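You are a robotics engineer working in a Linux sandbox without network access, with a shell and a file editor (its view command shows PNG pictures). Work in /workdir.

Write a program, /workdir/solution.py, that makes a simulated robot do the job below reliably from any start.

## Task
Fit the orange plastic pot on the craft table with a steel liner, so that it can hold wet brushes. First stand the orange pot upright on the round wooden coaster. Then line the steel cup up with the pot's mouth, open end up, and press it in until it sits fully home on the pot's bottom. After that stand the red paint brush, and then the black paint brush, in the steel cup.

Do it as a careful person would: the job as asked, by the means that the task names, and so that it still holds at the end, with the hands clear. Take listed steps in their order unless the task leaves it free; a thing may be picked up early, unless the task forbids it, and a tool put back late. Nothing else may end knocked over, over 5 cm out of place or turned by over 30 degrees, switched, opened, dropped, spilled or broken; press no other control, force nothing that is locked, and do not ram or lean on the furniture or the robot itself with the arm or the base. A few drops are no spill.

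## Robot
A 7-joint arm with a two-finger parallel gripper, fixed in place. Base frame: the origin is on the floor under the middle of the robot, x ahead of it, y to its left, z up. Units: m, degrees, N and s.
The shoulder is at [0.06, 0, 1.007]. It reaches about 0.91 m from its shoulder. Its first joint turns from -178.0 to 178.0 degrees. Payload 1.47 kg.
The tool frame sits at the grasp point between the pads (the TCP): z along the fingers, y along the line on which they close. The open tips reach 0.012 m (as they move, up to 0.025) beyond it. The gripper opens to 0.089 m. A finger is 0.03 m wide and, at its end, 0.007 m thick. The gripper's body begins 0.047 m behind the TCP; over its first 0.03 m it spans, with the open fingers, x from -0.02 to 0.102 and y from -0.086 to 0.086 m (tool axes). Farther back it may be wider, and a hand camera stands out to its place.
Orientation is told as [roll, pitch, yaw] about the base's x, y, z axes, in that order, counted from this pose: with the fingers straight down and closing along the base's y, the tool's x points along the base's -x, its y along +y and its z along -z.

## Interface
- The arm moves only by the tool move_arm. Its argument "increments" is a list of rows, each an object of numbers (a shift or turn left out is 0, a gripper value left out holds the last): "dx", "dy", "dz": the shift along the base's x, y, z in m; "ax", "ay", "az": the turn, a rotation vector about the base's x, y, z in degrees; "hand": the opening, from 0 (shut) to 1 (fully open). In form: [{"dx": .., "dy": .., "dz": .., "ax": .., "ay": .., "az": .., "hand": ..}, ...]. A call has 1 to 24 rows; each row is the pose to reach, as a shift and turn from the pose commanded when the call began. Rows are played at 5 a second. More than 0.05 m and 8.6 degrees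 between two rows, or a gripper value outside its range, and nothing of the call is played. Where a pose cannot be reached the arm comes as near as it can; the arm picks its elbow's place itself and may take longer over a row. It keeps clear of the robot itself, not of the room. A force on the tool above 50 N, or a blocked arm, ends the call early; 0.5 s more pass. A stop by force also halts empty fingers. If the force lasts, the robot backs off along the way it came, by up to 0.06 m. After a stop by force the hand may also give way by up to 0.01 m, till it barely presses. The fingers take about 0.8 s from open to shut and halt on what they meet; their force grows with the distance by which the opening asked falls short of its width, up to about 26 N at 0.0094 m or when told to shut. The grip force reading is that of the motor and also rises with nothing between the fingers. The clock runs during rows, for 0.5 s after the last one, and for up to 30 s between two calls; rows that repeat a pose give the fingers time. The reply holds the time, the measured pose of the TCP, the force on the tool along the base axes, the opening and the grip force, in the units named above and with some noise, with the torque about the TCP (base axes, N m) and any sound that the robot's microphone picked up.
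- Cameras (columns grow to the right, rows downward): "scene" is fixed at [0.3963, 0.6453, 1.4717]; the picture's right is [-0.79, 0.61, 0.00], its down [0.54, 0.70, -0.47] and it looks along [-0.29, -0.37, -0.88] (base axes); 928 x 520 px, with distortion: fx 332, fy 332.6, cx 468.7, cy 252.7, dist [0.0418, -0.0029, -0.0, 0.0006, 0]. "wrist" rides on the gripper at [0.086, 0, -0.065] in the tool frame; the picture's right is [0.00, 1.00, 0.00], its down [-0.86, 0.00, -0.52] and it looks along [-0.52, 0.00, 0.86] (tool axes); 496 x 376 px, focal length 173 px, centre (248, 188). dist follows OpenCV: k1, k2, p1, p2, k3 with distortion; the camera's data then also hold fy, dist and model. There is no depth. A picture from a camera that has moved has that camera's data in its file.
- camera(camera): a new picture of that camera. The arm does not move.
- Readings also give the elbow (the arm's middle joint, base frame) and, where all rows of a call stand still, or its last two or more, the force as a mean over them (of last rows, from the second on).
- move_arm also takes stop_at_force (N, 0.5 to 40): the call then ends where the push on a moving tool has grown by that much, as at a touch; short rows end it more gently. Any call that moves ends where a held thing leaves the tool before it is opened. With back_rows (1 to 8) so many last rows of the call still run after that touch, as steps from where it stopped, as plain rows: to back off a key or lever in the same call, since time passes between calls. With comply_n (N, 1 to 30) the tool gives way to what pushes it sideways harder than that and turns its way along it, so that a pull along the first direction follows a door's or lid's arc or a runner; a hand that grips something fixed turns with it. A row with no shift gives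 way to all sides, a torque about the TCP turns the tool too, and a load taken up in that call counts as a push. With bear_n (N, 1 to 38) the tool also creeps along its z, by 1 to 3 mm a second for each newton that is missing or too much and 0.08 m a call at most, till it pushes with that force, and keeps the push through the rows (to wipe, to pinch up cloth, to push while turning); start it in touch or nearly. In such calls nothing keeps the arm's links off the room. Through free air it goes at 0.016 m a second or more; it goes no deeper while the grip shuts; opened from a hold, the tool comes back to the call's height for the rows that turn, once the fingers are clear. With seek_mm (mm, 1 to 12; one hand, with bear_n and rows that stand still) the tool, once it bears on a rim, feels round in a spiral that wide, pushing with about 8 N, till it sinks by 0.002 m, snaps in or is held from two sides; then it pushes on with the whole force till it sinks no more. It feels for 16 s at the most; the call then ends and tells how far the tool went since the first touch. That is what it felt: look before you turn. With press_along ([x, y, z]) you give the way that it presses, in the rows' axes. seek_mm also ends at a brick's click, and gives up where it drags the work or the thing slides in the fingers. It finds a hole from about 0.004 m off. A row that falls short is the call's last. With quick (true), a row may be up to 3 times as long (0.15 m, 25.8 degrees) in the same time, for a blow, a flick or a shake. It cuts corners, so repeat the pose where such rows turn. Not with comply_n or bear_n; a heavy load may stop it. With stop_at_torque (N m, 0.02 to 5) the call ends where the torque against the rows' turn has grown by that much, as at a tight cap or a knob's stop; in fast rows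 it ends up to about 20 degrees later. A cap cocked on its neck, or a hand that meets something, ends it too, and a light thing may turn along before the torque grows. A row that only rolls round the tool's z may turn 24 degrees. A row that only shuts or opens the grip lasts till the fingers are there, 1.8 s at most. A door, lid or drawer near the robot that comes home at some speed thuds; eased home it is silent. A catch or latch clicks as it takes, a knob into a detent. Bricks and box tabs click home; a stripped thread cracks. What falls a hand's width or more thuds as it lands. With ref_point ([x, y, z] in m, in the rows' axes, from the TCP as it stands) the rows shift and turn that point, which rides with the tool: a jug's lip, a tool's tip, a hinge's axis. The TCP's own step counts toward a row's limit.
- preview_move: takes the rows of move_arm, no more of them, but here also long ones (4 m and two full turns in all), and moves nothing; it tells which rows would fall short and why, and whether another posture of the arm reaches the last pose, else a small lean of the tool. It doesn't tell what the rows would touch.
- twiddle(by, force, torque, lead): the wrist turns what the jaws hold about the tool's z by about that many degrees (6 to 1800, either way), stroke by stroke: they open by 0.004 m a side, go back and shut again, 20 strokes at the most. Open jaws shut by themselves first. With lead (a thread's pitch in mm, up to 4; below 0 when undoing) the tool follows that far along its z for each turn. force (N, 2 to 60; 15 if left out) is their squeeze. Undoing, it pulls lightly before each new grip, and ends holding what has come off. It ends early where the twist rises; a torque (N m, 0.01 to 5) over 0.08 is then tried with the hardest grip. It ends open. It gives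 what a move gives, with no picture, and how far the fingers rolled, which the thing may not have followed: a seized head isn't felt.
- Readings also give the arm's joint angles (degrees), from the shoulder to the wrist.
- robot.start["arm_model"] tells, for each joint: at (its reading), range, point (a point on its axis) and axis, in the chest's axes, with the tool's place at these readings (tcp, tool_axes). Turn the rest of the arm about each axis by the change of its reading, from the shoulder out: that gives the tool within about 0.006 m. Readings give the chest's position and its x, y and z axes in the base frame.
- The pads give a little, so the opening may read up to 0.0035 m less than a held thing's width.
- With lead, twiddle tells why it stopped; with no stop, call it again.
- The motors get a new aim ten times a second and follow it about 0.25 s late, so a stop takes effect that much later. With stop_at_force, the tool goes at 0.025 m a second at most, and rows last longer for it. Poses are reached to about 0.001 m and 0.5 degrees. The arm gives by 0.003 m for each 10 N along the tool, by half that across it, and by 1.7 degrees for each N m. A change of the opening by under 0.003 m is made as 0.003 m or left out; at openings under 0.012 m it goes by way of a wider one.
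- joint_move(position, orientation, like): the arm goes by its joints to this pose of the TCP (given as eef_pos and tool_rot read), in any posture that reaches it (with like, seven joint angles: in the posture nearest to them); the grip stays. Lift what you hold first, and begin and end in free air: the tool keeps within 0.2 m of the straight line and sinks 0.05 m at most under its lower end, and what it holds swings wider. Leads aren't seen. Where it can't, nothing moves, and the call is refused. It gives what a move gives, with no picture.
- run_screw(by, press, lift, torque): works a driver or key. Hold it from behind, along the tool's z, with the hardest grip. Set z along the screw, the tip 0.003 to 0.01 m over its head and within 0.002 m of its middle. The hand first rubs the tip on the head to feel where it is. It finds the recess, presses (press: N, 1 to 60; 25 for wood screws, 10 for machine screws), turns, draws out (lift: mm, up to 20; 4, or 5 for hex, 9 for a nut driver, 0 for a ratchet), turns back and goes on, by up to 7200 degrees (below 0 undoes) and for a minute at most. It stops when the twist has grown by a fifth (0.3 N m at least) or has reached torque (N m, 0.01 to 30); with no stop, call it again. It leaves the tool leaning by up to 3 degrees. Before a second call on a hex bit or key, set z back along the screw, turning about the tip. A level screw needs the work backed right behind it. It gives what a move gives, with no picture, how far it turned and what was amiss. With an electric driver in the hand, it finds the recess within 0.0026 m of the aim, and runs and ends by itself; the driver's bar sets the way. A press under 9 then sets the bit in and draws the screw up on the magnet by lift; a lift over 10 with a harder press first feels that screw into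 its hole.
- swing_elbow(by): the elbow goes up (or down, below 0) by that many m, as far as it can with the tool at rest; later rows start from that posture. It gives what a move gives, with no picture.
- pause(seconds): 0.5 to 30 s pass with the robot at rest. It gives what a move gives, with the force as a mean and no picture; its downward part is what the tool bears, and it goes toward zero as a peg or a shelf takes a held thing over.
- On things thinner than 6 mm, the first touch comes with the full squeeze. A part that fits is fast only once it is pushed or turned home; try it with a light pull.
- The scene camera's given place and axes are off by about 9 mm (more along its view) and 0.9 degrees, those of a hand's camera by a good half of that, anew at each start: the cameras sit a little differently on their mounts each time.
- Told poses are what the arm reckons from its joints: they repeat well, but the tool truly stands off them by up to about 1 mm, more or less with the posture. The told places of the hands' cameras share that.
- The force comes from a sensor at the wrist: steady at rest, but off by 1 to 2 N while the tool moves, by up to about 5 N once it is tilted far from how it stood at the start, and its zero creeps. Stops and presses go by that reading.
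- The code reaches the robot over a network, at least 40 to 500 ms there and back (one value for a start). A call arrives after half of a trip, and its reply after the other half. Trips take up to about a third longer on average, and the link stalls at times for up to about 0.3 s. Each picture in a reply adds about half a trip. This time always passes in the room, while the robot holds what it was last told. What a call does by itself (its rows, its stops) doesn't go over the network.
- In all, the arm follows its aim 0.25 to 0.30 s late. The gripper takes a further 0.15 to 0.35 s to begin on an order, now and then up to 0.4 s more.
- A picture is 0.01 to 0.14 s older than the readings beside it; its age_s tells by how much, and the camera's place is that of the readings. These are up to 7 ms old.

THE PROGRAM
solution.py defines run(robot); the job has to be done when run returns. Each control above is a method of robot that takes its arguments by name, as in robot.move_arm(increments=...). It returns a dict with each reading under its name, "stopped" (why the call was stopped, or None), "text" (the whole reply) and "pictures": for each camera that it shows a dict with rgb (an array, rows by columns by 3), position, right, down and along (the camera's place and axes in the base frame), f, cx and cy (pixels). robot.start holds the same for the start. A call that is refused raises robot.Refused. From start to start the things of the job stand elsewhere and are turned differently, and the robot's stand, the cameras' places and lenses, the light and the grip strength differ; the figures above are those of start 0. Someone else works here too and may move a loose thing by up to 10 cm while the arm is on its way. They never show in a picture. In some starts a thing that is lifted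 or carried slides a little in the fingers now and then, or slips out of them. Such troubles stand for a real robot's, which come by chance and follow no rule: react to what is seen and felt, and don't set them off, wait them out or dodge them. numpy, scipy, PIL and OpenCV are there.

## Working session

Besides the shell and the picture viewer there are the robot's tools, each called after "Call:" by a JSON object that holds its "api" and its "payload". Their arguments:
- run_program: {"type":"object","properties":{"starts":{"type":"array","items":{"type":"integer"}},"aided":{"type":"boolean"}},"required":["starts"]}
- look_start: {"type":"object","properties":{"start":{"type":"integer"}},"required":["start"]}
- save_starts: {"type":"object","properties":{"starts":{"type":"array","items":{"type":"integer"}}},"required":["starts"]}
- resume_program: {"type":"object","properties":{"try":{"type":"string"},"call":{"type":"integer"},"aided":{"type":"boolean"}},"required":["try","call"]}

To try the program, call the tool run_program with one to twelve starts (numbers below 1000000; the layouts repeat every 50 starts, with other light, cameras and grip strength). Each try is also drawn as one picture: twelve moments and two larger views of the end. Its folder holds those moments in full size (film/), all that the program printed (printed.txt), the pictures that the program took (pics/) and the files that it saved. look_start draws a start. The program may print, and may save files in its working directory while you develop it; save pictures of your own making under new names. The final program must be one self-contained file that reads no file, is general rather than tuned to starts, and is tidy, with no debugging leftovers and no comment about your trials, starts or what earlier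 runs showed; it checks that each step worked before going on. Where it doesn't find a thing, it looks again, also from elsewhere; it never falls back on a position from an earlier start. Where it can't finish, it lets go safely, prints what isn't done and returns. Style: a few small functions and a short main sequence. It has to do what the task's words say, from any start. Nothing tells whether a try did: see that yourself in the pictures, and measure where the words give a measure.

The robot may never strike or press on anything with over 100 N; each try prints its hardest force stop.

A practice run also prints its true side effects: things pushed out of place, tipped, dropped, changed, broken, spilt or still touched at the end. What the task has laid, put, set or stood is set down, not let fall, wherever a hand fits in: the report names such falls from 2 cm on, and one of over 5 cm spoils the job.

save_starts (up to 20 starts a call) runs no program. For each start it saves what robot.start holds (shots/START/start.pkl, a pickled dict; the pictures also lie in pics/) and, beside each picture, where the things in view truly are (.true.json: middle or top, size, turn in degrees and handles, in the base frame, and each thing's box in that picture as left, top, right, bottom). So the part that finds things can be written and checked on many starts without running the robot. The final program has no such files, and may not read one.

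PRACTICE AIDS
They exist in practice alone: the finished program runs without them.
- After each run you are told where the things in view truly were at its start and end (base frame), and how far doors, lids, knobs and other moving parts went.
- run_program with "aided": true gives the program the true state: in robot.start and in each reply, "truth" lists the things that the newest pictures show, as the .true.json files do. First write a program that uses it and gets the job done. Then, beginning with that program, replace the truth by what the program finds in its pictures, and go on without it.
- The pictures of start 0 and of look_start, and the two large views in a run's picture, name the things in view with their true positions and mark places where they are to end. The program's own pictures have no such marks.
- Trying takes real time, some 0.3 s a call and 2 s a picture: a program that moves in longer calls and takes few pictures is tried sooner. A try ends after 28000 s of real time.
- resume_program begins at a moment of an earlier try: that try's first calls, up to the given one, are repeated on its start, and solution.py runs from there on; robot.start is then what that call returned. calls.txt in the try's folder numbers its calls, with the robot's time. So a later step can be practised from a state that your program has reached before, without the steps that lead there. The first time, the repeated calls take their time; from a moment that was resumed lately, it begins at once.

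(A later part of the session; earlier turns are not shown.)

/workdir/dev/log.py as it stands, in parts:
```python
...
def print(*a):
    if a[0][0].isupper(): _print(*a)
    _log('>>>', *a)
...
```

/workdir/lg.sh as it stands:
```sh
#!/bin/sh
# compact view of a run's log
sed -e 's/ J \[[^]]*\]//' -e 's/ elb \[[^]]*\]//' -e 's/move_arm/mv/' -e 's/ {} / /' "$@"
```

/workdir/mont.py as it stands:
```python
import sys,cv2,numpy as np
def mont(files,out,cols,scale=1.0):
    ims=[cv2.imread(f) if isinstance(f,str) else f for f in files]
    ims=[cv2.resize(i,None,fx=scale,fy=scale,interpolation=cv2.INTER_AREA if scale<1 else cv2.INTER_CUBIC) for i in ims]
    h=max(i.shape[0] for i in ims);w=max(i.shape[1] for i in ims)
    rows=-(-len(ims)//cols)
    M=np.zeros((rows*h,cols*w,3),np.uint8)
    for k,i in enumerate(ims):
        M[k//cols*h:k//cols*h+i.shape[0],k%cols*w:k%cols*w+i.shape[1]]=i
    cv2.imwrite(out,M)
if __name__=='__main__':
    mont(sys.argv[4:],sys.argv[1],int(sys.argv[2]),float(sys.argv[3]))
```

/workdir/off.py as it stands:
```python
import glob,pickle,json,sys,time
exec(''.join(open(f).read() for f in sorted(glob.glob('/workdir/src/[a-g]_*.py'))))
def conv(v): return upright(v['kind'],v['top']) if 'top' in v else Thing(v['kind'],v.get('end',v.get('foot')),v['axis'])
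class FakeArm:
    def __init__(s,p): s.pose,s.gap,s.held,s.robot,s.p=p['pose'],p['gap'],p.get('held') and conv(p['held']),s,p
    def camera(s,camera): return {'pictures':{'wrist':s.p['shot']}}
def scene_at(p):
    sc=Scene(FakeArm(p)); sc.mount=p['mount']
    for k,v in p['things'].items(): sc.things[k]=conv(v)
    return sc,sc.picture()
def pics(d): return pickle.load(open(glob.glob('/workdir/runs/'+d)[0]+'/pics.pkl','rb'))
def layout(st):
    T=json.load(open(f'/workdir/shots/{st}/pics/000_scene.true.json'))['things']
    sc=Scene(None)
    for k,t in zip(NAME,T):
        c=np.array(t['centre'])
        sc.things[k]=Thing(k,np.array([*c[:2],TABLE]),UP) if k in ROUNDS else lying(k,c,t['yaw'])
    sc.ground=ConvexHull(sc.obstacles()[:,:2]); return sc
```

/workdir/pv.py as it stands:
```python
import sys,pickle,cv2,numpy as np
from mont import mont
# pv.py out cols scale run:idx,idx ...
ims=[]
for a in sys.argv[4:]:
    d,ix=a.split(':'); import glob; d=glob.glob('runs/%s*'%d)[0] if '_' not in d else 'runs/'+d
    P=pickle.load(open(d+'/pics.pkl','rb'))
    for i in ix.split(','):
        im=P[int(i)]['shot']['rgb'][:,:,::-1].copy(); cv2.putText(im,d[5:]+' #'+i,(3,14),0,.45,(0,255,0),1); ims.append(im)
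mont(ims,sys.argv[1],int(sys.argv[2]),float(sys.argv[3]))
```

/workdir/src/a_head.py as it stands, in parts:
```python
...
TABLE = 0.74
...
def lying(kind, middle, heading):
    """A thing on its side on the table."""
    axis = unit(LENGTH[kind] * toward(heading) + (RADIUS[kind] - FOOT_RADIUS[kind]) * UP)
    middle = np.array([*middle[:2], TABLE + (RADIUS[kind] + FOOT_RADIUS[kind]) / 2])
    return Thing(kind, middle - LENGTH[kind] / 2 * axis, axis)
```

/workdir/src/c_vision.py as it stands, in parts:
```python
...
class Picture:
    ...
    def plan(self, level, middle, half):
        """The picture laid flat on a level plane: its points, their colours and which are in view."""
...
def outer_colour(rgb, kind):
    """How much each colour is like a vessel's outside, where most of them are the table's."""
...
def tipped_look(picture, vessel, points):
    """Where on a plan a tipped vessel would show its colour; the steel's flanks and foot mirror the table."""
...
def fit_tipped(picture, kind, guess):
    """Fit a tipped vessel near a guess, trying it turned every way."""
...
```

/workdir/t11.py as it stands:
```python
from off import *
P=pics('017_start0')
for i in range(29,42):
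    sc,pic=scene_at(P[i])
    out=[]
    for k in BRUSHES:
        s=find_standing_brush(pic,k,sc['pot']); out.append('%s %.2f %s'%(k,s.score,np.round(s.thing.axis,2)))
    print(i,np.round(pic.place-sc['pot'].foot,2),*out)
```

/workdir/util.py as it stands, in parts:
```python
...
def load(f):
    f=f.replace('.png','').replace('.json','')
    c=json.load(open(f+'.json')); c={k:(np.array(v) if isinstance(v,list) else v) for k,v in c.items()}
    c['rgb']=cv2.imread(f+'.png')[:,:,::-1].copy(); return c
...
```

```bash
cd /workdir && for s in 67 68; do echo == $s; ./lg.sh runs/021_start$s/log.txt | grep -E '>>>|near hand paint|spot red' | cut -c1-150 | sed -n '/carry red/,$p' | head -40; done; ./lg.sh runs/021_start67/log.txt | sed -n '/carry black/,$p' | head -32 | cut -c1-200
```

```text
== 67
>>> carry red (0.135, 20, 0, 180) [ 20.   2. -84.] [  0. -55.   9.]
     spot red 0.94 [0.5026 0.2034 0.7453] r0.0 [ 0.43 -0.9   0.  ] err 1.7
     near hand paint brush [-0.0338  0.0013  0.0382] off [-0.5  1.   0.3] tilt 0 want 90
     near hand paint brush [-0.0341 -0.0015  0.0366] off [-0.8 -1.8 -1.3] tilt 75 want 17
>>> lower red True 3.8
     spot red 0.97 [0.4541 0.5572 0.8485] r0.0 [0.1  0.41 0.91] err 3.3
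>>> carry black (0.135, 10, 0, 180) [-4.  9. 24.] [  0. -79.  12.]
     near hand paint brush [-0.0343 -0.0012  0.0279] off [ 0.7 -0.7 -1. ] tilt 35 want 90
     near hand paint brush [-0.036  -0.0011  0.027 ] off [-1.  -0.6 -2. ] tilt 82 want 12
>>> lower black True 39.6
>>> Trying to stand the black brush in the cup: the black brush did not come to rest where it should.
     spot red 0.96 [0.4539 0.5567 0.8484] r0.0 [0.07 0.42 0.9 ] err 2.8
>>> carry black (0.135, 10, 0, 180) [-4.  9. 23.] [  0. -79.  12.]
     near hand paint brush [-0.0336 -0.0012  0.0306] off [ 1.2 -0.4 -1.2] tilt 29 want 90
     near hand paint brush [-0.0349 -0.0004  0.0299] off [-0.1  0.5 -1.9] tilt 83 want 12
>>> lower black True 39.7
>>> Trying to stand the black brush in the cup: the black brush did not come to rest where it should.
     spot red 0.94 [0.4551 0.5558 0.8481] r0.0 [0.08 0.43 0.9 ] err 3.1
>>> carry black (0.135, 10, 0, 180) [-4.  9. 23.] [  0. -79.  12.]
     near hand paint brush [-0.0339 -0.001   0.0281] off [ 0.8 -0.5 -1.4] tilt 29 want 90
     near hand paint brush [-0.0347 -0.0007  0.0268] off [-0.  -0.2 -2.7] tilt 83 want 12
>>> lower black True 28.2
>>> Trying to stand the black brush in the cup: the black brush did not come to rest where it should.
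     spot red 0.97 [0.4547 0.5567 0.8483] r0.0 [0.08 0.42 0.9 ] err 3.7
>>> carry black (0.135, 10, 0, 180) [-4.  9. 23.] [  0. -79.  12.]
     near hand paint brush [-0.0339 -0.0007  0.0295] off [ 1.3 -1.5 -1.6] tilt 31 want 90
     near hand paint brush [-0.035  -0.0004  0.029 ] off [ 0.2 -1.2 -2.1] tilt 95 want 12
>>> lower black True 32.2
>>> Trying to stand the black brush in the cup: the black brush did not come to rest where it should.
     spot red 0.95 [0.4549 0.5564 0.8482] r0.0 [0.08 0.42 0.9 ] err 3.5
>>> carry black (0.135, 10, 0, 180) [-4.  9. 23.] [  0. -79.  12.]
     near hand paint brush [-0.0339 -0.0004  0.03  ] off [ 0.8 -0.9 -1.1] tilt 91 want 90
     near hand paint brush [-0.0345 -0.0002  0.0287] off [ 0.2 -0.7 -2.4] tilt 102 want 12
>>> lower black True 40.5
>>> Trying to stand the black brush in the cup: the black brush did not come to rest where it should.
     spot red 0.96 [0.4541 0.5568 0.8482] r0.0 [0.08 0.42 0.9 ] err 3.8
>>> carry black (0.135, 10, 0, 180) [-4.  9. 23.] [  0. -79.  12.]
     near hand paint brush [-0.0338 -0.001   0.0298] off [ 1.6 -0.8 -1.7] tilt 152 want 90
     near hand paint brush [-0.0348  0.0008  0.0289] off [ 0.6  1.1 -2.6] tilt 97 want 12
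>>> lower black True 40.1
== 68
>>> carry red (0.135, 20, -5, 0) [-17. -12. -68.] [  20.  -52. -148.]
     spot red 1.00 [0.7306 0.3582 0.7453] r0.0 [-0.81  0.58  0.  ] err 1.4
     near hand paint brush [0.0336 0.0001 0.0378] off [ 0.6 -0.6  0.2] tilt 0 want 90
     near hand paint brush [ 0.0328 -0.0008  0.0385] off [-0.2 -1.6  0.9] tilt 72 want 17
>>> lower red True 5.2
     spot red 0.93 [0.5291 0.5492 0.8474] r0.0 [-0.11  0.43  0.89] err 2.9
>>> carry black (0.135, 0, 0, 180) [ 0. -0. 56.] [ -0. -79.  -6.]
     near hand paint brush [-0.0339  0.0005  0.0197] off [1.2 0.2 0.3] tilt 0 want 90
     near hand paint brush [-0.034  -0.0004  0.0188] off [ 1.1 -0.7 -0.6] tilt 79 want 12
>>> lower black True 50.2
>>> Trying to stand the black brush in the cup: the black brush did not come to rest where it should.
     spot red 0.96 [0.5223 0.553  0.8492] r0.0 [-0.13  0.39  0.91] err 2.7
>>> carry black (0.135, 0, 0, 180) [ 0. -0. 56.] [ -1. -79.  -6.]
     near hand paint brush [-0.0345  0.0003  0.0191] off [ 0.7  0.1 -0.2] tilt 0 want 90
     near hand paint brush [-0.0609 -0.0002  0.0294] off [-25.6  -0.4  10.2] tilt 86 want 12
>>> lower black True 101.8
>>> Trying to stand the black brush in the cup: the black brush did not come to rest where it should.
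>>> Trying to stand the black brush in the cup: the steel cup is not to be found.
>>> carry pot (0.07100000000000001, 25, -10, 180) [-27.   1.  65.] [ -7. -62.  -6.]
>>> lower pot True 0.7
>>> lower pot True 0.3
     spot red 1.00 [0.4722 0.5542 0.7453] r0.0 [-0.  1.  0.] err 1.1
>>> press 0 15 True -0.9 [-0.5, -0.3, 0.6]
     spot red 1.00 [0.4721 0.5538 0.7453] r0.0 [-0.  1.  0.] err 1.5
>>> carry red (0.135, 0, -15, 180) [-12.  -9.  35.] [ -5. -73.  -3.]
     spot red 1.00 [0.4726 0.5534 0.7453] r0.0 [-0.  1.  0.] err 1.7
     near hand paint brush [-0.0338  0.0002  0.0223] off [1.2 1.2 0.2] tilt 67 want 90
     near hand paint brush [-0.034  -0.0006  0.0229] off [0.9 0.4 0.8] tilt 86 want 17
>>> lower red True 2.4
     spot red 0.97 [0.5546 0.5424 0.8489] r0.0 [0.25 0.33 0.91] err 0.7
>>> carry black (0.135, 10, 0, 180) [-8.  5. 58.] [  3. -74.  -8.]
     near hand paint brush [-0.0327  0.0002  0.0267] off [ 1.3  0.2 -0.9] tilt 87 want 90
     near hand paint brush [-0.0318  0.0001  0.0264] off [ 2.2  0.1 -1.2] tilt 79 want 12
>>> lower black True 1.9
     spot red 0.95 [0.5514 0.5448 0.849 ] r0.0 [0.23 0.34 0.91] err 1.6
>>> Done.
>>> carry black (0.135, 10, 0, 180) [-4.  9. 24.] [  0. -79.  12.]
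83 mv 1 t 139.5 [0.114, 0.487, 1.0405] gap 0.0276 F [-1.1, 0.0, 0.3]  
84 mv 11 t 142.4 [0.1025, 0.6344, 0.8162] gap 0.0276 F [-0.8, 0.3, -0.4]  
85 PICTURE 20
     spot black 0.92 [0.1191 0.5898 0.7453] r0.0 [-0.33  0.94  0.  ] err 2.1
86 mv 3 t 143.8 [0.105, 0.6297, 0.7871] gap 0.0276 F [-0.8, 0.6, -0.1]  
87 mv 14 {'stop_at_force': 3} t 146.9 [0.1075, 0.6262, 0.7681] gap 0.0276 F [-0.7, 0.2, 0.3] stopped in row 13: the force on the tool changed by as much as was asked; the commanded pose now lies on th
88 mv 1 t 148.4 [0.1067, 0.6272, 0.7679] gap 0.0111 F [-1.0, 0.5, 0.0]  
89 mv 5 t 150.0 [0.1065, 0.6268, 0.7977] gap 0.0111 F [-0.7, 0.1, -0.1]  
90 PICTURE 21
     near hand paint brush [-0.0343 -0.0012  0.0279] off [ 0.7 -0.7 -1. ] tilt 35 want 90
91 preview every row is in reach
92 mv 22 t 155.5 [0.4038, 0.5278, 1.0049] gap 0.0111 F [-1.0, 0.7, 0.1]  
93 PICTURE 22
     near hand paint brush [-0.036  -0.0011  0.027 ] off [-1.  -0.6 -2. ] tilt 82 want 12
94 mv 24 {'stop_at_force': 2.5} t 161.9 [0.4032, 0.5295, 0.9103] gap 0.0111 F [-1.2, 0.7, 0.0]  
95 mv 7 {'stop_at_force': 2.5} t 163.6 [0.4045, 0.5281, 0.9102] gap 0.0111 F [-1.0, 0.7, 0.1]  
96 mv 2 t 164.7 [0.4046, 0.5281, 0.9346] gap 0.0111 F [-1.0, 0.8, 0.1]  
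>>> lower black True 39.6
97 mv 5 t 166.4 [0.4042, 0.5282, 1.0042] gap 0.0111 F [-0.8, 0.7, -0.2]  
>>> Trying to stand the black brush in the cup: the black brush did not come to rest where it should.
98 mv 22 t 171.5 [0.1063, 0.6272, 0.808] gap 0.0111 F [-0.5, 0.2, -0.1]  
99 mv 19 {'stop_at_force': 2.5} t 174.6 [0.1071, 0.6269, 0.7679] gap 0.0111 F [-1.0, 0.0, 0.5] stopped in row 13: the force on the tool changed by as much as was asked; the commanded pose now lies on 
100 mv 1 t 176.1 [0.107, 0.6269, 0.7679] gap 0.0312 F [-0.9, 0.2, 0.1]  
101 mv 4 t 177.5 [0.1038, 0.6344, 0.8671] gap 0.0312 F [-0.5, 0.1, 0.2]  
102 mv 1 t 179.2 [0.1039, 0.6342, 0.8673] gap 0.0885 F [-0.7, 0.3, 0.1]  
103 mv 6 t 181.1 [0.1021, 0.6047, 1.0408] gap 0.0885 F [-0.9, 0.2, -0.2]  
104 joint_move 0 t 183.8 [0.3681, 0.419, 1.041] gap 0.0885 F [-0.6, 0.5, -0.1]  
105 PICTURE 23
     spot pot 0.77 [0.4456 0.5251 0.7995] r40.7  err 1.9
     spot coaster 0.71 [0.4435 0.521  0.746 ] r52.7  err 3.2
     spot cup 0.67 [0.4456 0.5251 0.7935] r0.0  err 2.6
```

```bash
cd /workdir && grep -E '^9[2-7] ' runs/021_start67/log.txt | cut -c1-260; echo; grep -B7 -A3 'lower black True 50' runs/021_start68/log.txt | cut -c1-260;  grep -B9 -A22 'lower black True 101' runs/021_start68/log.txt | cut -c1-290; cat runs/021_start67/calls.txt | sed -n 92,100p | cut -c1-400
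```

```text
92 move_arm 22 {} t 155.5 [0.4038, 0.5278, 1.0049] gap 0.0111 F [-1.0, 0.7, 0.1] J [-8.7, 19.1, 67.4, 123.3, -172.7, 30.9, 144.5] elb [0.181, 0.0309, 1.2769]  
93 PICTURE 22
94 move_arm 24 {'stop_at_force': 2.5} t 161.9 [0.4032, 0.5295, 0.9103] gap 0.0111 F [-1.2, 0.7, 0.0] J [-23.9, 100.4, 83.9, 127.3, -175.5, 47.5, 65.9] elb [0.344, -0.0679, 0.949]  
95 move_arm 7 {'stop_at_force': 2.5} t 163.6 [0.4045, 0.5281, 0.9102] gap 0.0111 F [-1.0, 0.7, 0.1] J [-23.6, 97.0, 83.3, 127.5, -175.6, 47.8, 69.6] elb [0.347, -0.0689, 0.9651]  
96 move_arm 2 {} t 164.7 [0.4046, 0.5281, 0.9346] gap 0.0111 F [-1.0, 0.8, 0.1] J [-23.6, 94.8, 86.1, 128.2, -170.9, 48.4, 68.1] elb [0.348, -0.069, 0.979]  
97 move_arm 5 {} t 166.4 [0.4042, 0.5282, 1.0042] gap 0.0111 F [-0.8, 0.7, -0.2] J [-23.4, 89.4, 94.0, 128.8, -160.1, 49.9, 64.7] elb [0.35, -0.0689, 1.014]  

     near hand paint brush [-0.0339  0.0005  0.0197] off [1.2 0.2 0.3] tilt 0 want 90
90 preview every row is in reach
91 move_arm 24 {} t 149.0 [0.5582, 0.5154, 1.004] gap 0.0126 F [0.3, -0.5, 1.3] J [59.3, 35.5, -17.6, 112.6, -3.6, -46.5, 18.4] elb [0.1809, 0.1733, 1.216]  
92 move_arm 1 {} t 149.8 [0.5574, 0.5154, 1.0037] gap 0.0126 F [0.3, -0.6, 1.2] J [58.8, 35.4, -17.3, 112.6, -4.5, -46.7, 18.7] elb [0.182, 0.1719, 1.2169]  
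93 PICTURE 22
     near hand paint brush [-0.034  -0.0004  0.0188] off [ 1.1 -0.7 -0.6] tilt 79 want 12
94 move_arm 24 {'stop_at_force': 2.5} t 153.9 [0.5572, 0.5147, 0.944] gap 0.0126 F [0.3, -0.3, 1.3] J [59.2, 44.1, -18.0, 110.8, -2.9, -53.1, 20.1] elb [0.1971, 0.198, 1.1829] stopped in row 17: the force on the tool changed by as much as was asked; the comman
>>> lower black True 50.2
95 move_arm 4 {} t 155.3 [0.5576, 0.5155, 1.0042] gap 0.0126 F [0.4, -0.5, 1.2] J [59.4, 35.4, -18.1, 112.6, -4.8, -46.6, 19.3] elb [0.1808, 0.1728, 1.217]  
>>> Trying to stand the black brush in the cup: the black brush did not come to rest where it should.
96 move_arm 24 {} t 160.7 [0.24, 0.6577, 0.8045] gap 0.0126 F [-0.1, -0.2, -0.5] J [57.8, 56.7, 29.4, 64.0, -26.8, 65.2, -43.9] elb [0.1819, 0.2418, 1.1301]  
113 move_arm 5 {} t 189.7 [0.2394, 0.6569, 0.7943] gap 0.0126 F [-0.1, -0.2, -0.6] J [62.3, 55.6, 21.0, 64.8, -19.2, 62.6, -47.0] elb [0.169, 0.247, 1.132]  
114 PICTURE 26
     near hand paint brush [-0.0345  0.0003  0.0191] off [ 0.7  0.1 -0.2] tilt 0 want 90
115 preview every row is in reach
116 move_arm 24 {} t 195.3 [0.5569, 0.5207, 1.0046] gap 0.0107 F [0.3, -0.5, 1.2] J [53.5, 35.0, -9.1, 111.9, -1.0, -46.1, 11.5] elb [0.1921, 0.1642, 1.2171]  
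117 move_arm 1 {} t 196.1 [0.5559, 0.5209, 1.0039] gap 0.0107 F [0.5, -0.3, 1.3] J [53.6, 35.0, -9.1, 112.0, -0.9, -46.2, 11.4] elb [0.1919, 0.165, 1.2169]  
118 PICTURE 27
     near hand paint brush [-0.0609 -0.0002  0.0294] off [-25.6  -0.4  10.2] tilt 86 want 12
119 move_arm 24 {'stop_at_force': 2.5} t 197.6 [0.5562, 0.5209, 0.9956] gap 0.0107 F [0.4, -0.7, 2.6] J [53.4, 36.1, -8.9, 111.8, -0.7, -47.1, 11.3] elb [0.1941, 0.168, 1.2131] stopped in row 4: the force on the tool changed by as much as was asked; the commanded pose now lies on the row's
>>> lower black True 101.8
120 move_arm 2 {} t 198.6 [0.5559, 0.5208, 1.0039] gap 0.0107 F [0.4, -0.6, 1.3] J [53.4, 35.0, -8.9, 112.0, -0.8, -46.1, 11.2] elb [0.1922, 0.1641, 1.2169]  
>>> Trying to stand the black brush in the cup: the black brush did not come to rest where it should.
121 move_arm 24 {} t 204.0 [0.2386, 0.6561, 0.8048] gap 0.0107 F [-0.3, -0.1, -0.5] J [61.1, 54.9, 23.1, 64.9, -20.5, 63.8, -46.6] elb [0.171, 0.2439, 1.136]  
122 move_arm 1 {} t 205.0 [0.2399, 0.6571, 0.8041] gap 0.0107 F [-0.2, -0.2, -0.6] J [61.4, 55.2, 22.8, 64.4, -20.8, 64.0, -46.4] elb [0.17, 0.245, 1.1349]  
123 move_arm 18 {'stop_at_force': 2.5} t 207.5 [0.2397, 0.657, 0.7749] gap 0.0107 F [-0.5, -0.2, -0.5] J [61.9, 57.8, 22.1, 64.5, -21.5, 61.6, -46.0] elb [0.1719, 0.2509, 1.122] stopped in row 10: the force on the tool changed by as much as was asked; the commanded pose now lies on the row
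124 move_arm 1 {} t 208.7 [0.2398, 0.6569, 0.7753] gap 0.0307 F [0.0, -0.3, -0.3] J [61.7, 57.7, 22.2, 64.6, -21.4, 61.5, -46.1] elb [0.1719, 0.2501, 1.122]  
125 move_arm 4 {} t 210.1 [0.2401, 0.657, 0.876] gap 0.0307 F [0.0, -0.3, -0.1] J [61.9, 51.4, 23.8, 59.0, -19.3, 73.1, -47.6] elb [0.1632, 0.238, 1.1521]  
126 move_arm 1 {} t 211.7 [0.24, 0.6567, 0.8756] gap 0.0888 F [0.0, -0.3, -0.3] J [61.9, 51.4, 23.8, 59.0, -19.3, 73.1, -47.6] elb [0.1632, 0.238, 1.1521]  
127 move_arm 6 {} t 213.5 [0.2316, 0.6281, 1.0409] gap 0.0888 F [-0.2, -0.3, -0.1] J [64.4, 44.4, 24.6, 43.0, -17.1, 94.8, -49.7] elb [0.144, 0.2251, 1.1829]  
128 joint_move 0 {} t 215.7 [0.4458, 0.4245, 1.0404] gap 0.0888 F [0.1, -0.5, 0.4] J [44.1, -1.7, 3.6, 118.6, 0.2, 33.1, -0.4] elb [0.0891, 0.0332, 1.301]  
129 PICTURE 28
     spot pot 0.84 [0.4206 0.4386 0.7782] r0.0 [-0.52  0.85  0.04] err 2.4
     spot coaster 0.89 [0.5332 0.5158 0.746 ] r53.1  err 1.5
     spot cup None  
130 joint_move 0 {} t 217.4 [0.4721, 0.455, 1.0408] gap 0.0888 F [0.1, -0.3, 0.4] J [44.1, 5.9, 3.8, 109.4, -0.6, 34.8, 0.3] elb [0.1172, 0.0602, 1.2932]  
131 PICTURE 29
     spot cup None  
132 joint_move 0 {} t 220.0 [0.6102, 0.428, 1.0417] gap 0.0888 F [0.1, -0.5, 0.5] J [37.7, 22.1, 0.1, 87.4, 0.2, 40.4, -0.2] elb [0.1859, 0.0971, 1.2591]  
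133 PICTURE 30
     spot cup None  
134 joint_move 0 {} t 221.6 [0.4311, 0.5918, 1.0416] gap 0.0888 F [0.3, -0.5, 0.2] J [57.8, 22.5, 0.1, 86.8, 0.0, 40.7, 0.1] elb [0.1447, 0.136, 1.2581]  
135 PICTURE 31
92 155.5 s move_arm
93 155.6 s camera
94 161.9 s move_arm
95 163.6 s move_arm
96 164.7 s move_arm
97 166.4 s move_arm
98 171.5 s move_arm
99 174.6 s move_arm
100 176.1 s move_arm
```

```bash
cd /workdir && for f in runs/01[457]_*/log.txt runs/02*/log.txt; do grep -E -B1 '>>> lower (red|black)' $f | grep -o ' J \[[^]]*\] elb \[[^]]*\]' | sed "s|^|$f|"; done | tr -d '[],' | awk '{a=$7<0?-$7:$7; n++; if(a>100||$13<1.12||$9>160||$9<-160)print} END{print n}'; python3 -c "
import pickle
s=pickle.load(open('shots/0/start.pkl','rb'));print(s['arm_model'])"
```

```text
runs/017_start0/log.txt J 138.1 -74.4 -99.2 125.0 -158.7 46.6 98.3 elb 0.3059 -0.151 1.0771
runs/017_start0/log.txt J 21.5 9.8 8.8 133.1 137.9 35.2 14.1 elb 0.151 0.0449 1.287
runs/017_start3/log.txt J 31.7 44.5 23.6 85.0 -155.6 19.3 147.4 elb 0.2532 0.144 1.1819
runs/017_start5/log.txt J 9.8 30.3 50.9 114.4 -144.5 16.8 124.1 elb 0.2269 0.07 1.243
runs/017_start9/log.txt J 45.4 61.2 17.1 88.6 -2.4 -48.1 -12.8 elb 0.2461 0.211 1.1041
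runs/020_start50/log.txt J 138.3 -71.6 -99.2 123.1 -150.6 42.9 97.3 elb 0.3039 -0.1479 1.0909
runs/020_start58/log.txt J 70.9 62.4 -23.4 89.0 11.9 -45.7 22.7 elb 0.1719 0.2599 1.1
runs/020_start60/log.txt J 175.3 -88.3 -89.3 102.7 -134.4 58.1 69.8 elb 0.3562 0.0281 1.0161
runs/020_start60/log.txt J 21.5 39.0 41.1 105.7 -171.4 31.6 138.1 elb 0.2471 0.1109 1.2099
runs/020_start61/log.txt J 96.3 36.9 -61.1 105.2 -139.8 -6.1 8.9 elb 0.0841 0.2 1.226
runs/020_start64/log.txt J 58.5 16.6 5.7 138.0 -139.9 62.2 174.6 elb 0.1249 0.1171 1.2729
runs/020_start77/log.txt J 29.7 57.6 3.7 61.0 -16.3 71.2 -48.6 elb 0.2981 0.1391 1.1199
runs/021_start65/log.txt J 11.2 44.3 50.1 101.4 -156.8 21.3 118.4 elb 0.277 0.084 1.1929
runs/021_start66/log.txt J 151.4 -61.7 -97.9 133.2 -150.6 35.7 95.9 elb 0.3141 -0.08 1.1387
runs/021_start66/log.txt J 159.5 -30.0 -101.3 136.2 -154.7 31.8 120.6 elb 0.2229 -0.006 1.2562
runs/021_start67/log.txt J 172.0 -53.9 -109.6 110.9 -126.3 29.0 76.2 elb 0.312 0.0149 1.1661
runs/021_start67/log.txt J -23.6 94.8 86.1 128.2 -170.9 48.4 68.1 elb 0.348 -0.069 0.979
runs/021_start67/log.txt J -23.5 91.8 85.7 128.8 -170.8 48.8 70.4 elb 0.3489 -0.0691 0.9939
runs/021_start67/log.txt J -25.3 112.0 87.8 128.0 -171.2 48.6 50.7 elb 0.3268 -0.0682 0.895
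runs/021_start67/log.txt J -22.5 86.5 84.1 128.5 -170.6 48.4 75.4 elb 0.3501 -0.0641 1.0201
runs/021_start67/log.txt J -22.8 85.1 84.6 128.7 -170.5 48.1 77.5 elb 0.3499 -0.0649 1.0268
runs/021_start67/log.txt J -23.5 89.2 85.3 128.8 -170.8 48.3 73.1 elb 0.3499 -0.0689 1.007
runs/021_start67/log.txt J -23.8 94.5 86.4 128.8 -170.6 49.1 68.1 elb 0.348 -0.0698 0.9811
runs/021_start67/log.txt J -24.0 93.6 86.3 128.6 -170.6 48.2 68.9 elb 0.348 -0.071 0.985
runs/021_start69/log.txt J 43.2 25.4 21.4 126.6 -142.2 63.0 169.8 elb 0.1712 0.1301 1.2511
runs/021_start71/log.txt J -79.7 -50.0 143.8 84.5 103.2 8.3 -68.0 elb 0.0461 0.253 1.163
60
{'at': [90.92, 5.49, 1.99, 84.3, -0.1, 90.12, -86.91], 'range': [[-175.0, 175.0], [-116.0, 118.0], [-175.0, 175.0], [-3.0, 181.0], [-175.0, 175.0], [-95.0, 178.0], [-175.0, 175.0]], 'point': [[0.06, 0.0, 0.0], [0.06, 0.0, 0.0], [0.0595, 0.028, 0.2917], [0.0569, 0.0802, 0.2866], [0.0398, 0.422, 0.3654], [0.0398, 0.422, 0.3654], [0.0358, 0.4981, 0.2685]], 'axis': [[0.0, 0.0, 1.0], [-0.9999, -0.0161, 0.0], [-0.0015, 0.0957, 0.9954], [-0.9987, -0.0507, 0.0033], [-0.0507, 0.9987, 0.0036], [-0.9987, -0.0507, 0.0016], [-0.0017, 0.0015, -1.0]], 'slides': [False, False, False, False, False, False, False], 'tcp': [0.0355, 0.4983, 0.1187], 'tool_axes': [[-1.0, 0.0032, 0.0017], [0.0032, 1.0, 0.0015], [-0.0017, 0.0015, -1.0]]}
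```

```bash
cd /workdir && ./lg.sh runs/021_start62/log.txt | grep -v -E ' mv |joint_move|preview' | sed -n '/slipped/,$p' | head -34 | cut -c1-120 | tr '\n' ' '; echo; echo;  ./lg.sh runs/021_start69/log.txt | grep -v -E ' mv |joint_move|preview' | sed -n '/lower black/,$p' | grep -v -E 'spot (pot|coaster|cup)' | cut -c1-120 | tr '\n' ' ' | cut -c1-1500
```

```text
>>> Trying to press the cup into the pot: the steel cup slipped out of the fingers. 44 PICTURE 12      spot pot 0.88 [0.5477 0.4345 0.7995] r39.9  err 0.6      spot coaster None   46 PICTURE 13      spot coaster None   48 PICTURE 14      spot coaster 0.69 [0.5498 0.4343 0.746 ] r53.0  err 1.9 50 PICTURE 15      spot cup 0.96 [0.4784 0.3898 0.7715] r0.0 [-0.68  0.73  0.09] err 6.4 52 PICTURE 16      spot cup 0.72 [0.4739 0.3933 0.7715] r0.0 [ 0.59 -0.8   0.09] err 10.1 55 PICTURE 17      spot cup 0.67 [0.471  0.3956 0.7715] r0.0 [ 0.58 -0.81  0.09] err 13.3 57 PICTURE 18      spot cup None   61 PICTURE 19      spot cup 0.76 [0.4793 0.3871 0.7715] r0.0 [-0.72  0.68  0.09] err 7.6 63 PICTURE 20      spot cup 0.69 [0.473  0.3941 0.7715] r0.0 [ 0.58 -0.81  0.09] err 11.0 66 PICTURE 21      spot cup 0.95 [0.4795 0.3911 0.7715] r0.0 [-0.67  0.74  0.09] err 4.9 68 PICTURE 22      spot cup 0.71 [0.4735 0.3937 0.7715] r0.0 [ 0.58 -0.81  0.09] err 10.5 71 PICTURE 23      spot cup 0.91 [0.4788 0.3898 0.7715] r0.0 [-0.66  0.74  0.09] err 6.1 73 PICTURE 24      spot cup 0.84 [0.4801 0.3896 0.7715] r0.0 [-0.73  0.68  0.09] err 5.2 75 PICTURE 25      spot cup 0.95 [0.479  0.3905 0.7715] r0.0 [-0.67  0.74  0.09] err 5.6 77 PICTURE 26      spot cup 0.70 [0.474  0.3937 0.7715] r0.0 [ 0.6  -0.8   0.09] err 10.0 80 PICTURE 27      spot cup 0.67 [0.4707 0.3962 0.7715] r0.0 [ 0.58 -0.81  0.09] err 13.7 

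>>> lower black True 3.5 118 PICTURE 27      spot red 0.97 [0.4345 0.5662 0.8497] r0.0 [0.24 0.32 0.92] err 1.9      spot black None   120 PICTURE 28      spot black None   122 PICTURE 29      spot black None   124 PICTURE 30      spot black None   126 PICTURE 31      spot black None   128 PICTURE 32      spot black 0.76 [0.4237 0.5071 0.8484] r0.0 [-0.03 -0.43  0.9 ] err 1.9 130 PICTURE 33      spot black None   132 PICTURE 34      spot black None   134 PICTURE 35      spot black None   136 PICTURE 36      spot black None   139 PICTURE 37      spot black None   141 PICTURE 38      spot black 0.87 [0.423  0.5066 0.8492] r0.0 [-0.13 -0.39  0.91] err 1.7 143 PICTURE 39      spot black None   >>> Trying to stand the black brush in the cup: the black brush is not to be found. 146 PICTURE 40      spot red 0.96 [0.4348 0.5662 0.8503] r0.0 [0.22 0.32 0.92] err 2.2      spot black None   148 PICTURE 41      spot black None   150 PICTURE 42      spot black None   152 PICTURE 43      spot black None   154 PICTURE 44      spot black None   156 PICTURE 45      spot black 0.79 [0.4235 0.506  0.8504] r0.0 [-0.13 -0.36  0.92] err 2.5 158 PICTURE 46      spot black None   160 PICTURE 47      spot black None   162 PICTURE 48      spot black None   164 PICTURE 49      spot black None   167 PICTURE 50      spot black None   169 PICTURE 51      spot black 0.83 [0.4231 0.5065 0.8489] r0.0 [-0.12 -0.4   0.91] err 1.9 171 PICTURE 52      spot black None   >>> Trying to stand the black brush in the 
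```

```bash
cd /workdir && python3 pv.py m1.png 3 1.3 021_start69:27,28,29,30,31,32 021_start62:12,15,16; sed -i 's/017_start0/021_start69/;s/range(29,42)/range(27,33)/' t11.py; python3 t11.py
```

```text
27 [-0.05 -0.07  0.39] red 0.97 [0.23 0.26 0.94] black 0.29 [ 0.15 -0.49  0.86]
28 [-0.01 -0.05  0.39] red 0.97 [0.22 0.31 0.92] black 0.49 [ 0.1  -0.45  0.89]
29 [ 0.14 -0.07  0.39] red 0.92 [0.26 0.4  0.88] black 0.00 [0.32 0.02 0.95]
30 [-0.07  0.08  0.39] red 0.91 [0.25 0.4  0.88] black 0.00 [0.32 0.02 0.95]
31 [-0.09 -0.16  0.39] red 0.97 [0.08 0.18 0.98] black 0.00 [ 0.21 -0.43  0.88]
32 [-0.17 -0.01  0.39] red 0.96 [0.23 0.37 0.9 ] black 0.76 [-0.03 -0.43  0.9 ]
```

View /workdir/m1.png

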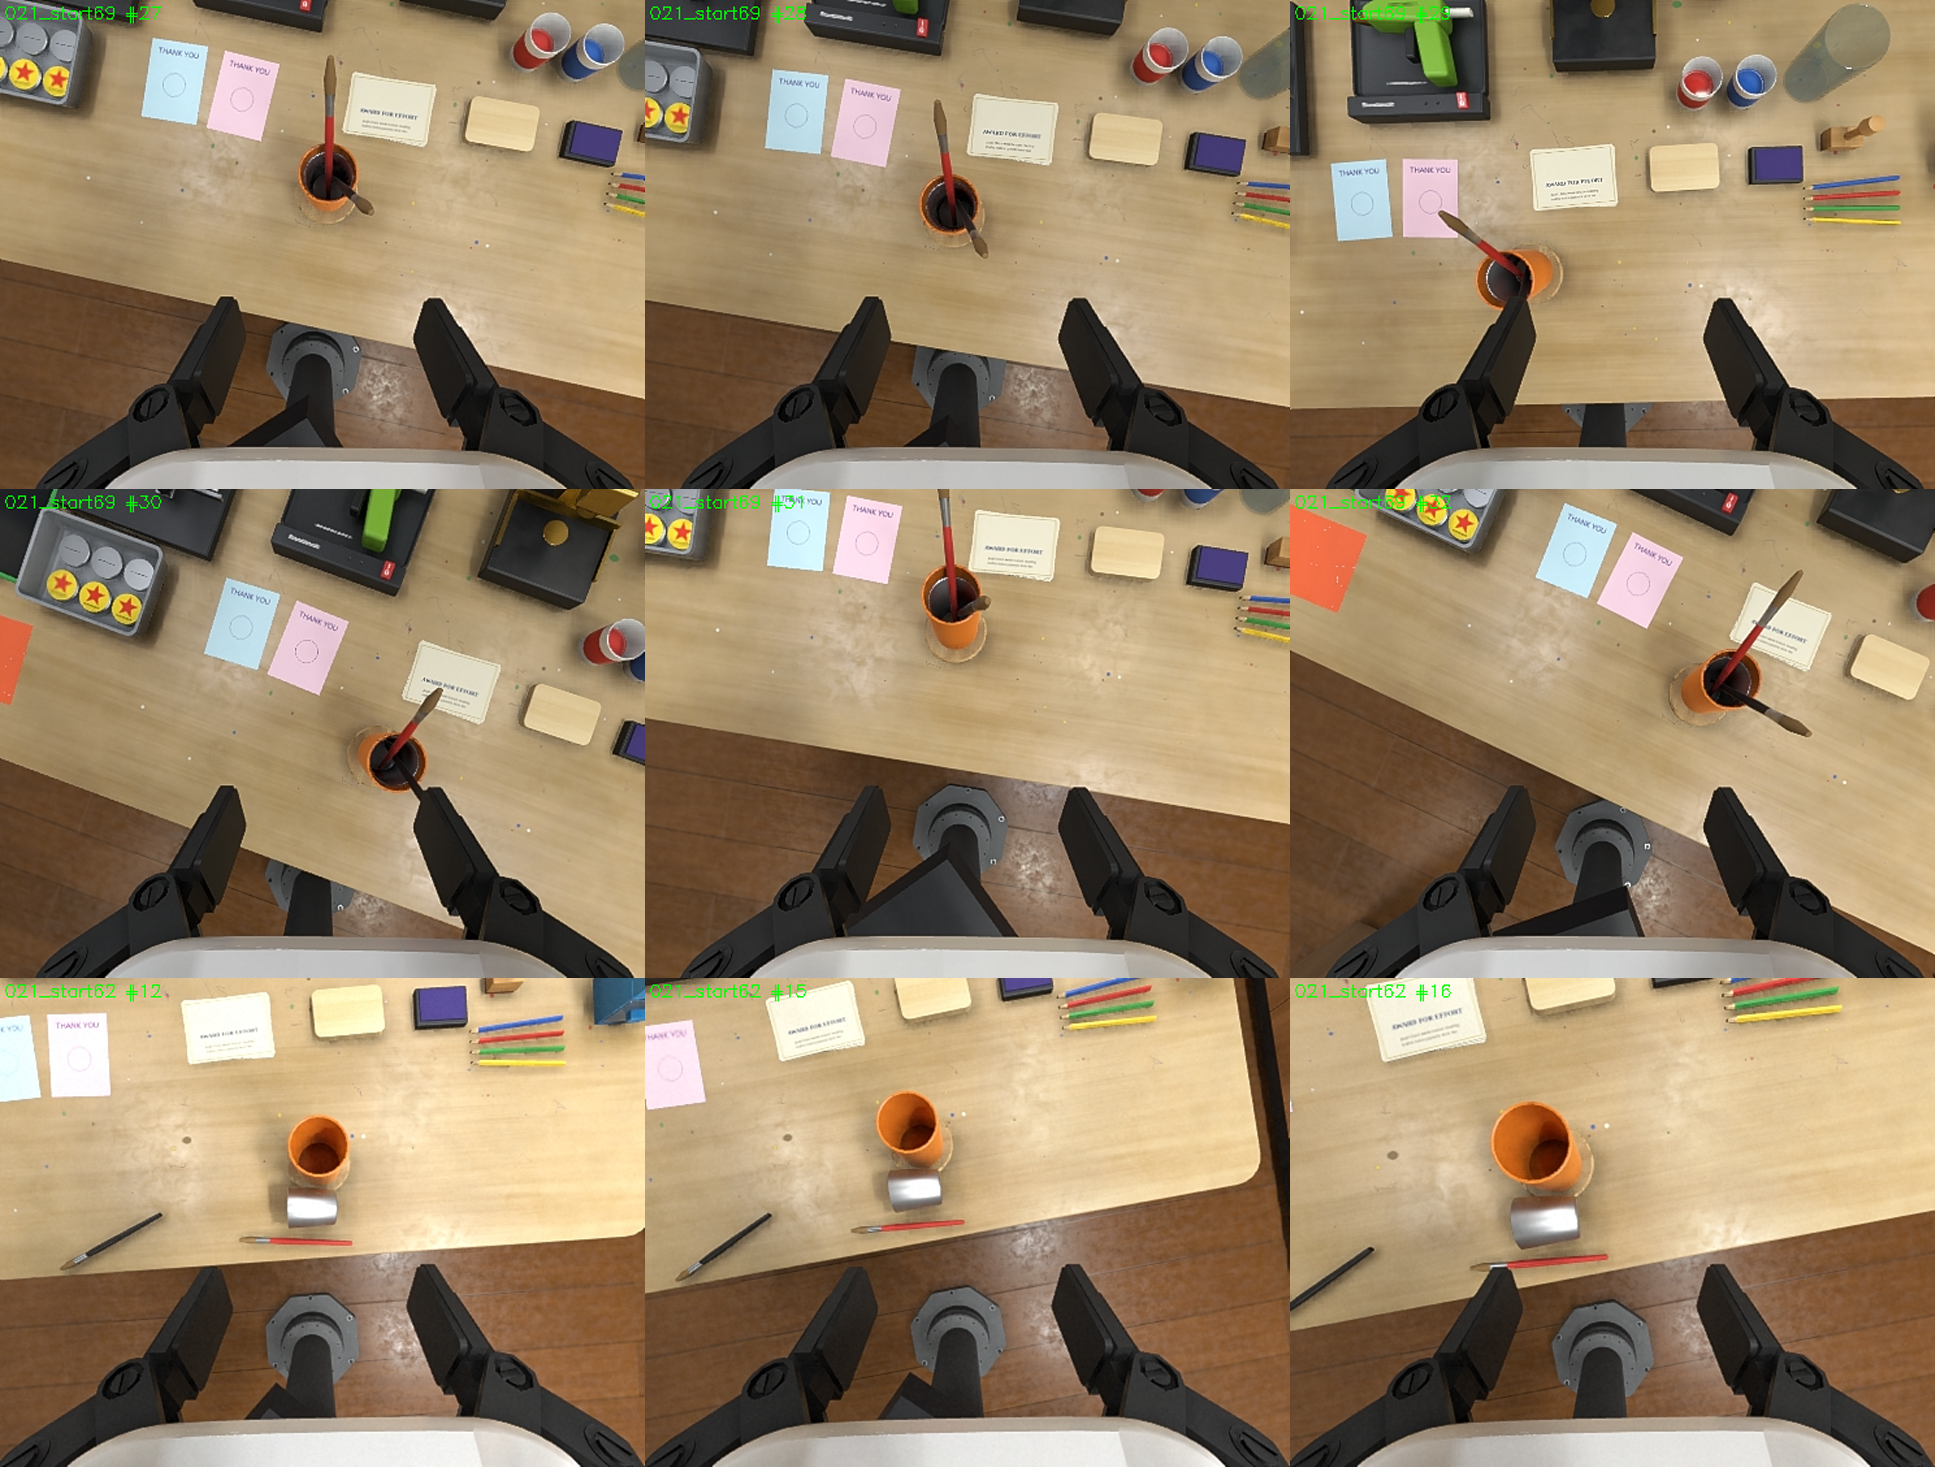

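```bash
cd /workdir && cat > t12.py <<'E'
from off import *
from mont import mont
P=pics('021_start62'); ims=[]
for i in (15,16,17,19,20,24):
    sc,pic=scene_at(P[i]); g=np.array([.484,.393,TABLE+1.5*.035])
    pts,rgb,seen=pic.plan(g[2],g,.0825); st=outer_colour(rgb,'cup')
    tr=[t for t in P[i]['truth'] if t['name']=='steel cup']
    s=fit_tipped(pic,'cup',g); print(i,np.round(pic.place-g,2),round(s.score,2),np.round(s.thing.axis,2),tr[0]['centre'] if tr else None)
    T=lying('cup',g,133)
    for im in (rgb,np.dstack([st]*3),np.dstack([tipped_look(pic,T,pts)]*3),np.dstack([tipped_look(pic,s.thing,pts)]*3)):
        ims.append(np.uint8(255*im[:,:,::-1]).copy())
mont(ims,'m1.png',8,2.8)
E
python3 t12.py
```

```text
15 [ 0.   -0.09  0.35] 0.95 [-0.67  0.74  0.09] [0.484, 0.393, 0.772]
16 [ 0.05 -0.06  0.28] 0.68 [ 0.58 -0.81  0.09] [0.484, 0.393, 0.772]
17 [ 0.09 -0.08  0.35] 0.66 [ 0.57 -0.82  0.09] [0.484, 0.393, 0.772]
19 [-0.09  0.11  0.35] 0.72 [-0.74  0.67  0.09] [0.484, 0.393, 0.772]
20 [ 0.05 -0.06  0.28] 0.68 [ 0.59 -0.8   0.09] [0.484, 0.393, 0.772]
24 [-0.23  0.13  0.35] 0.81 [-0.75  0.65  0.09] [0.484, 0.393, 0.772]
```

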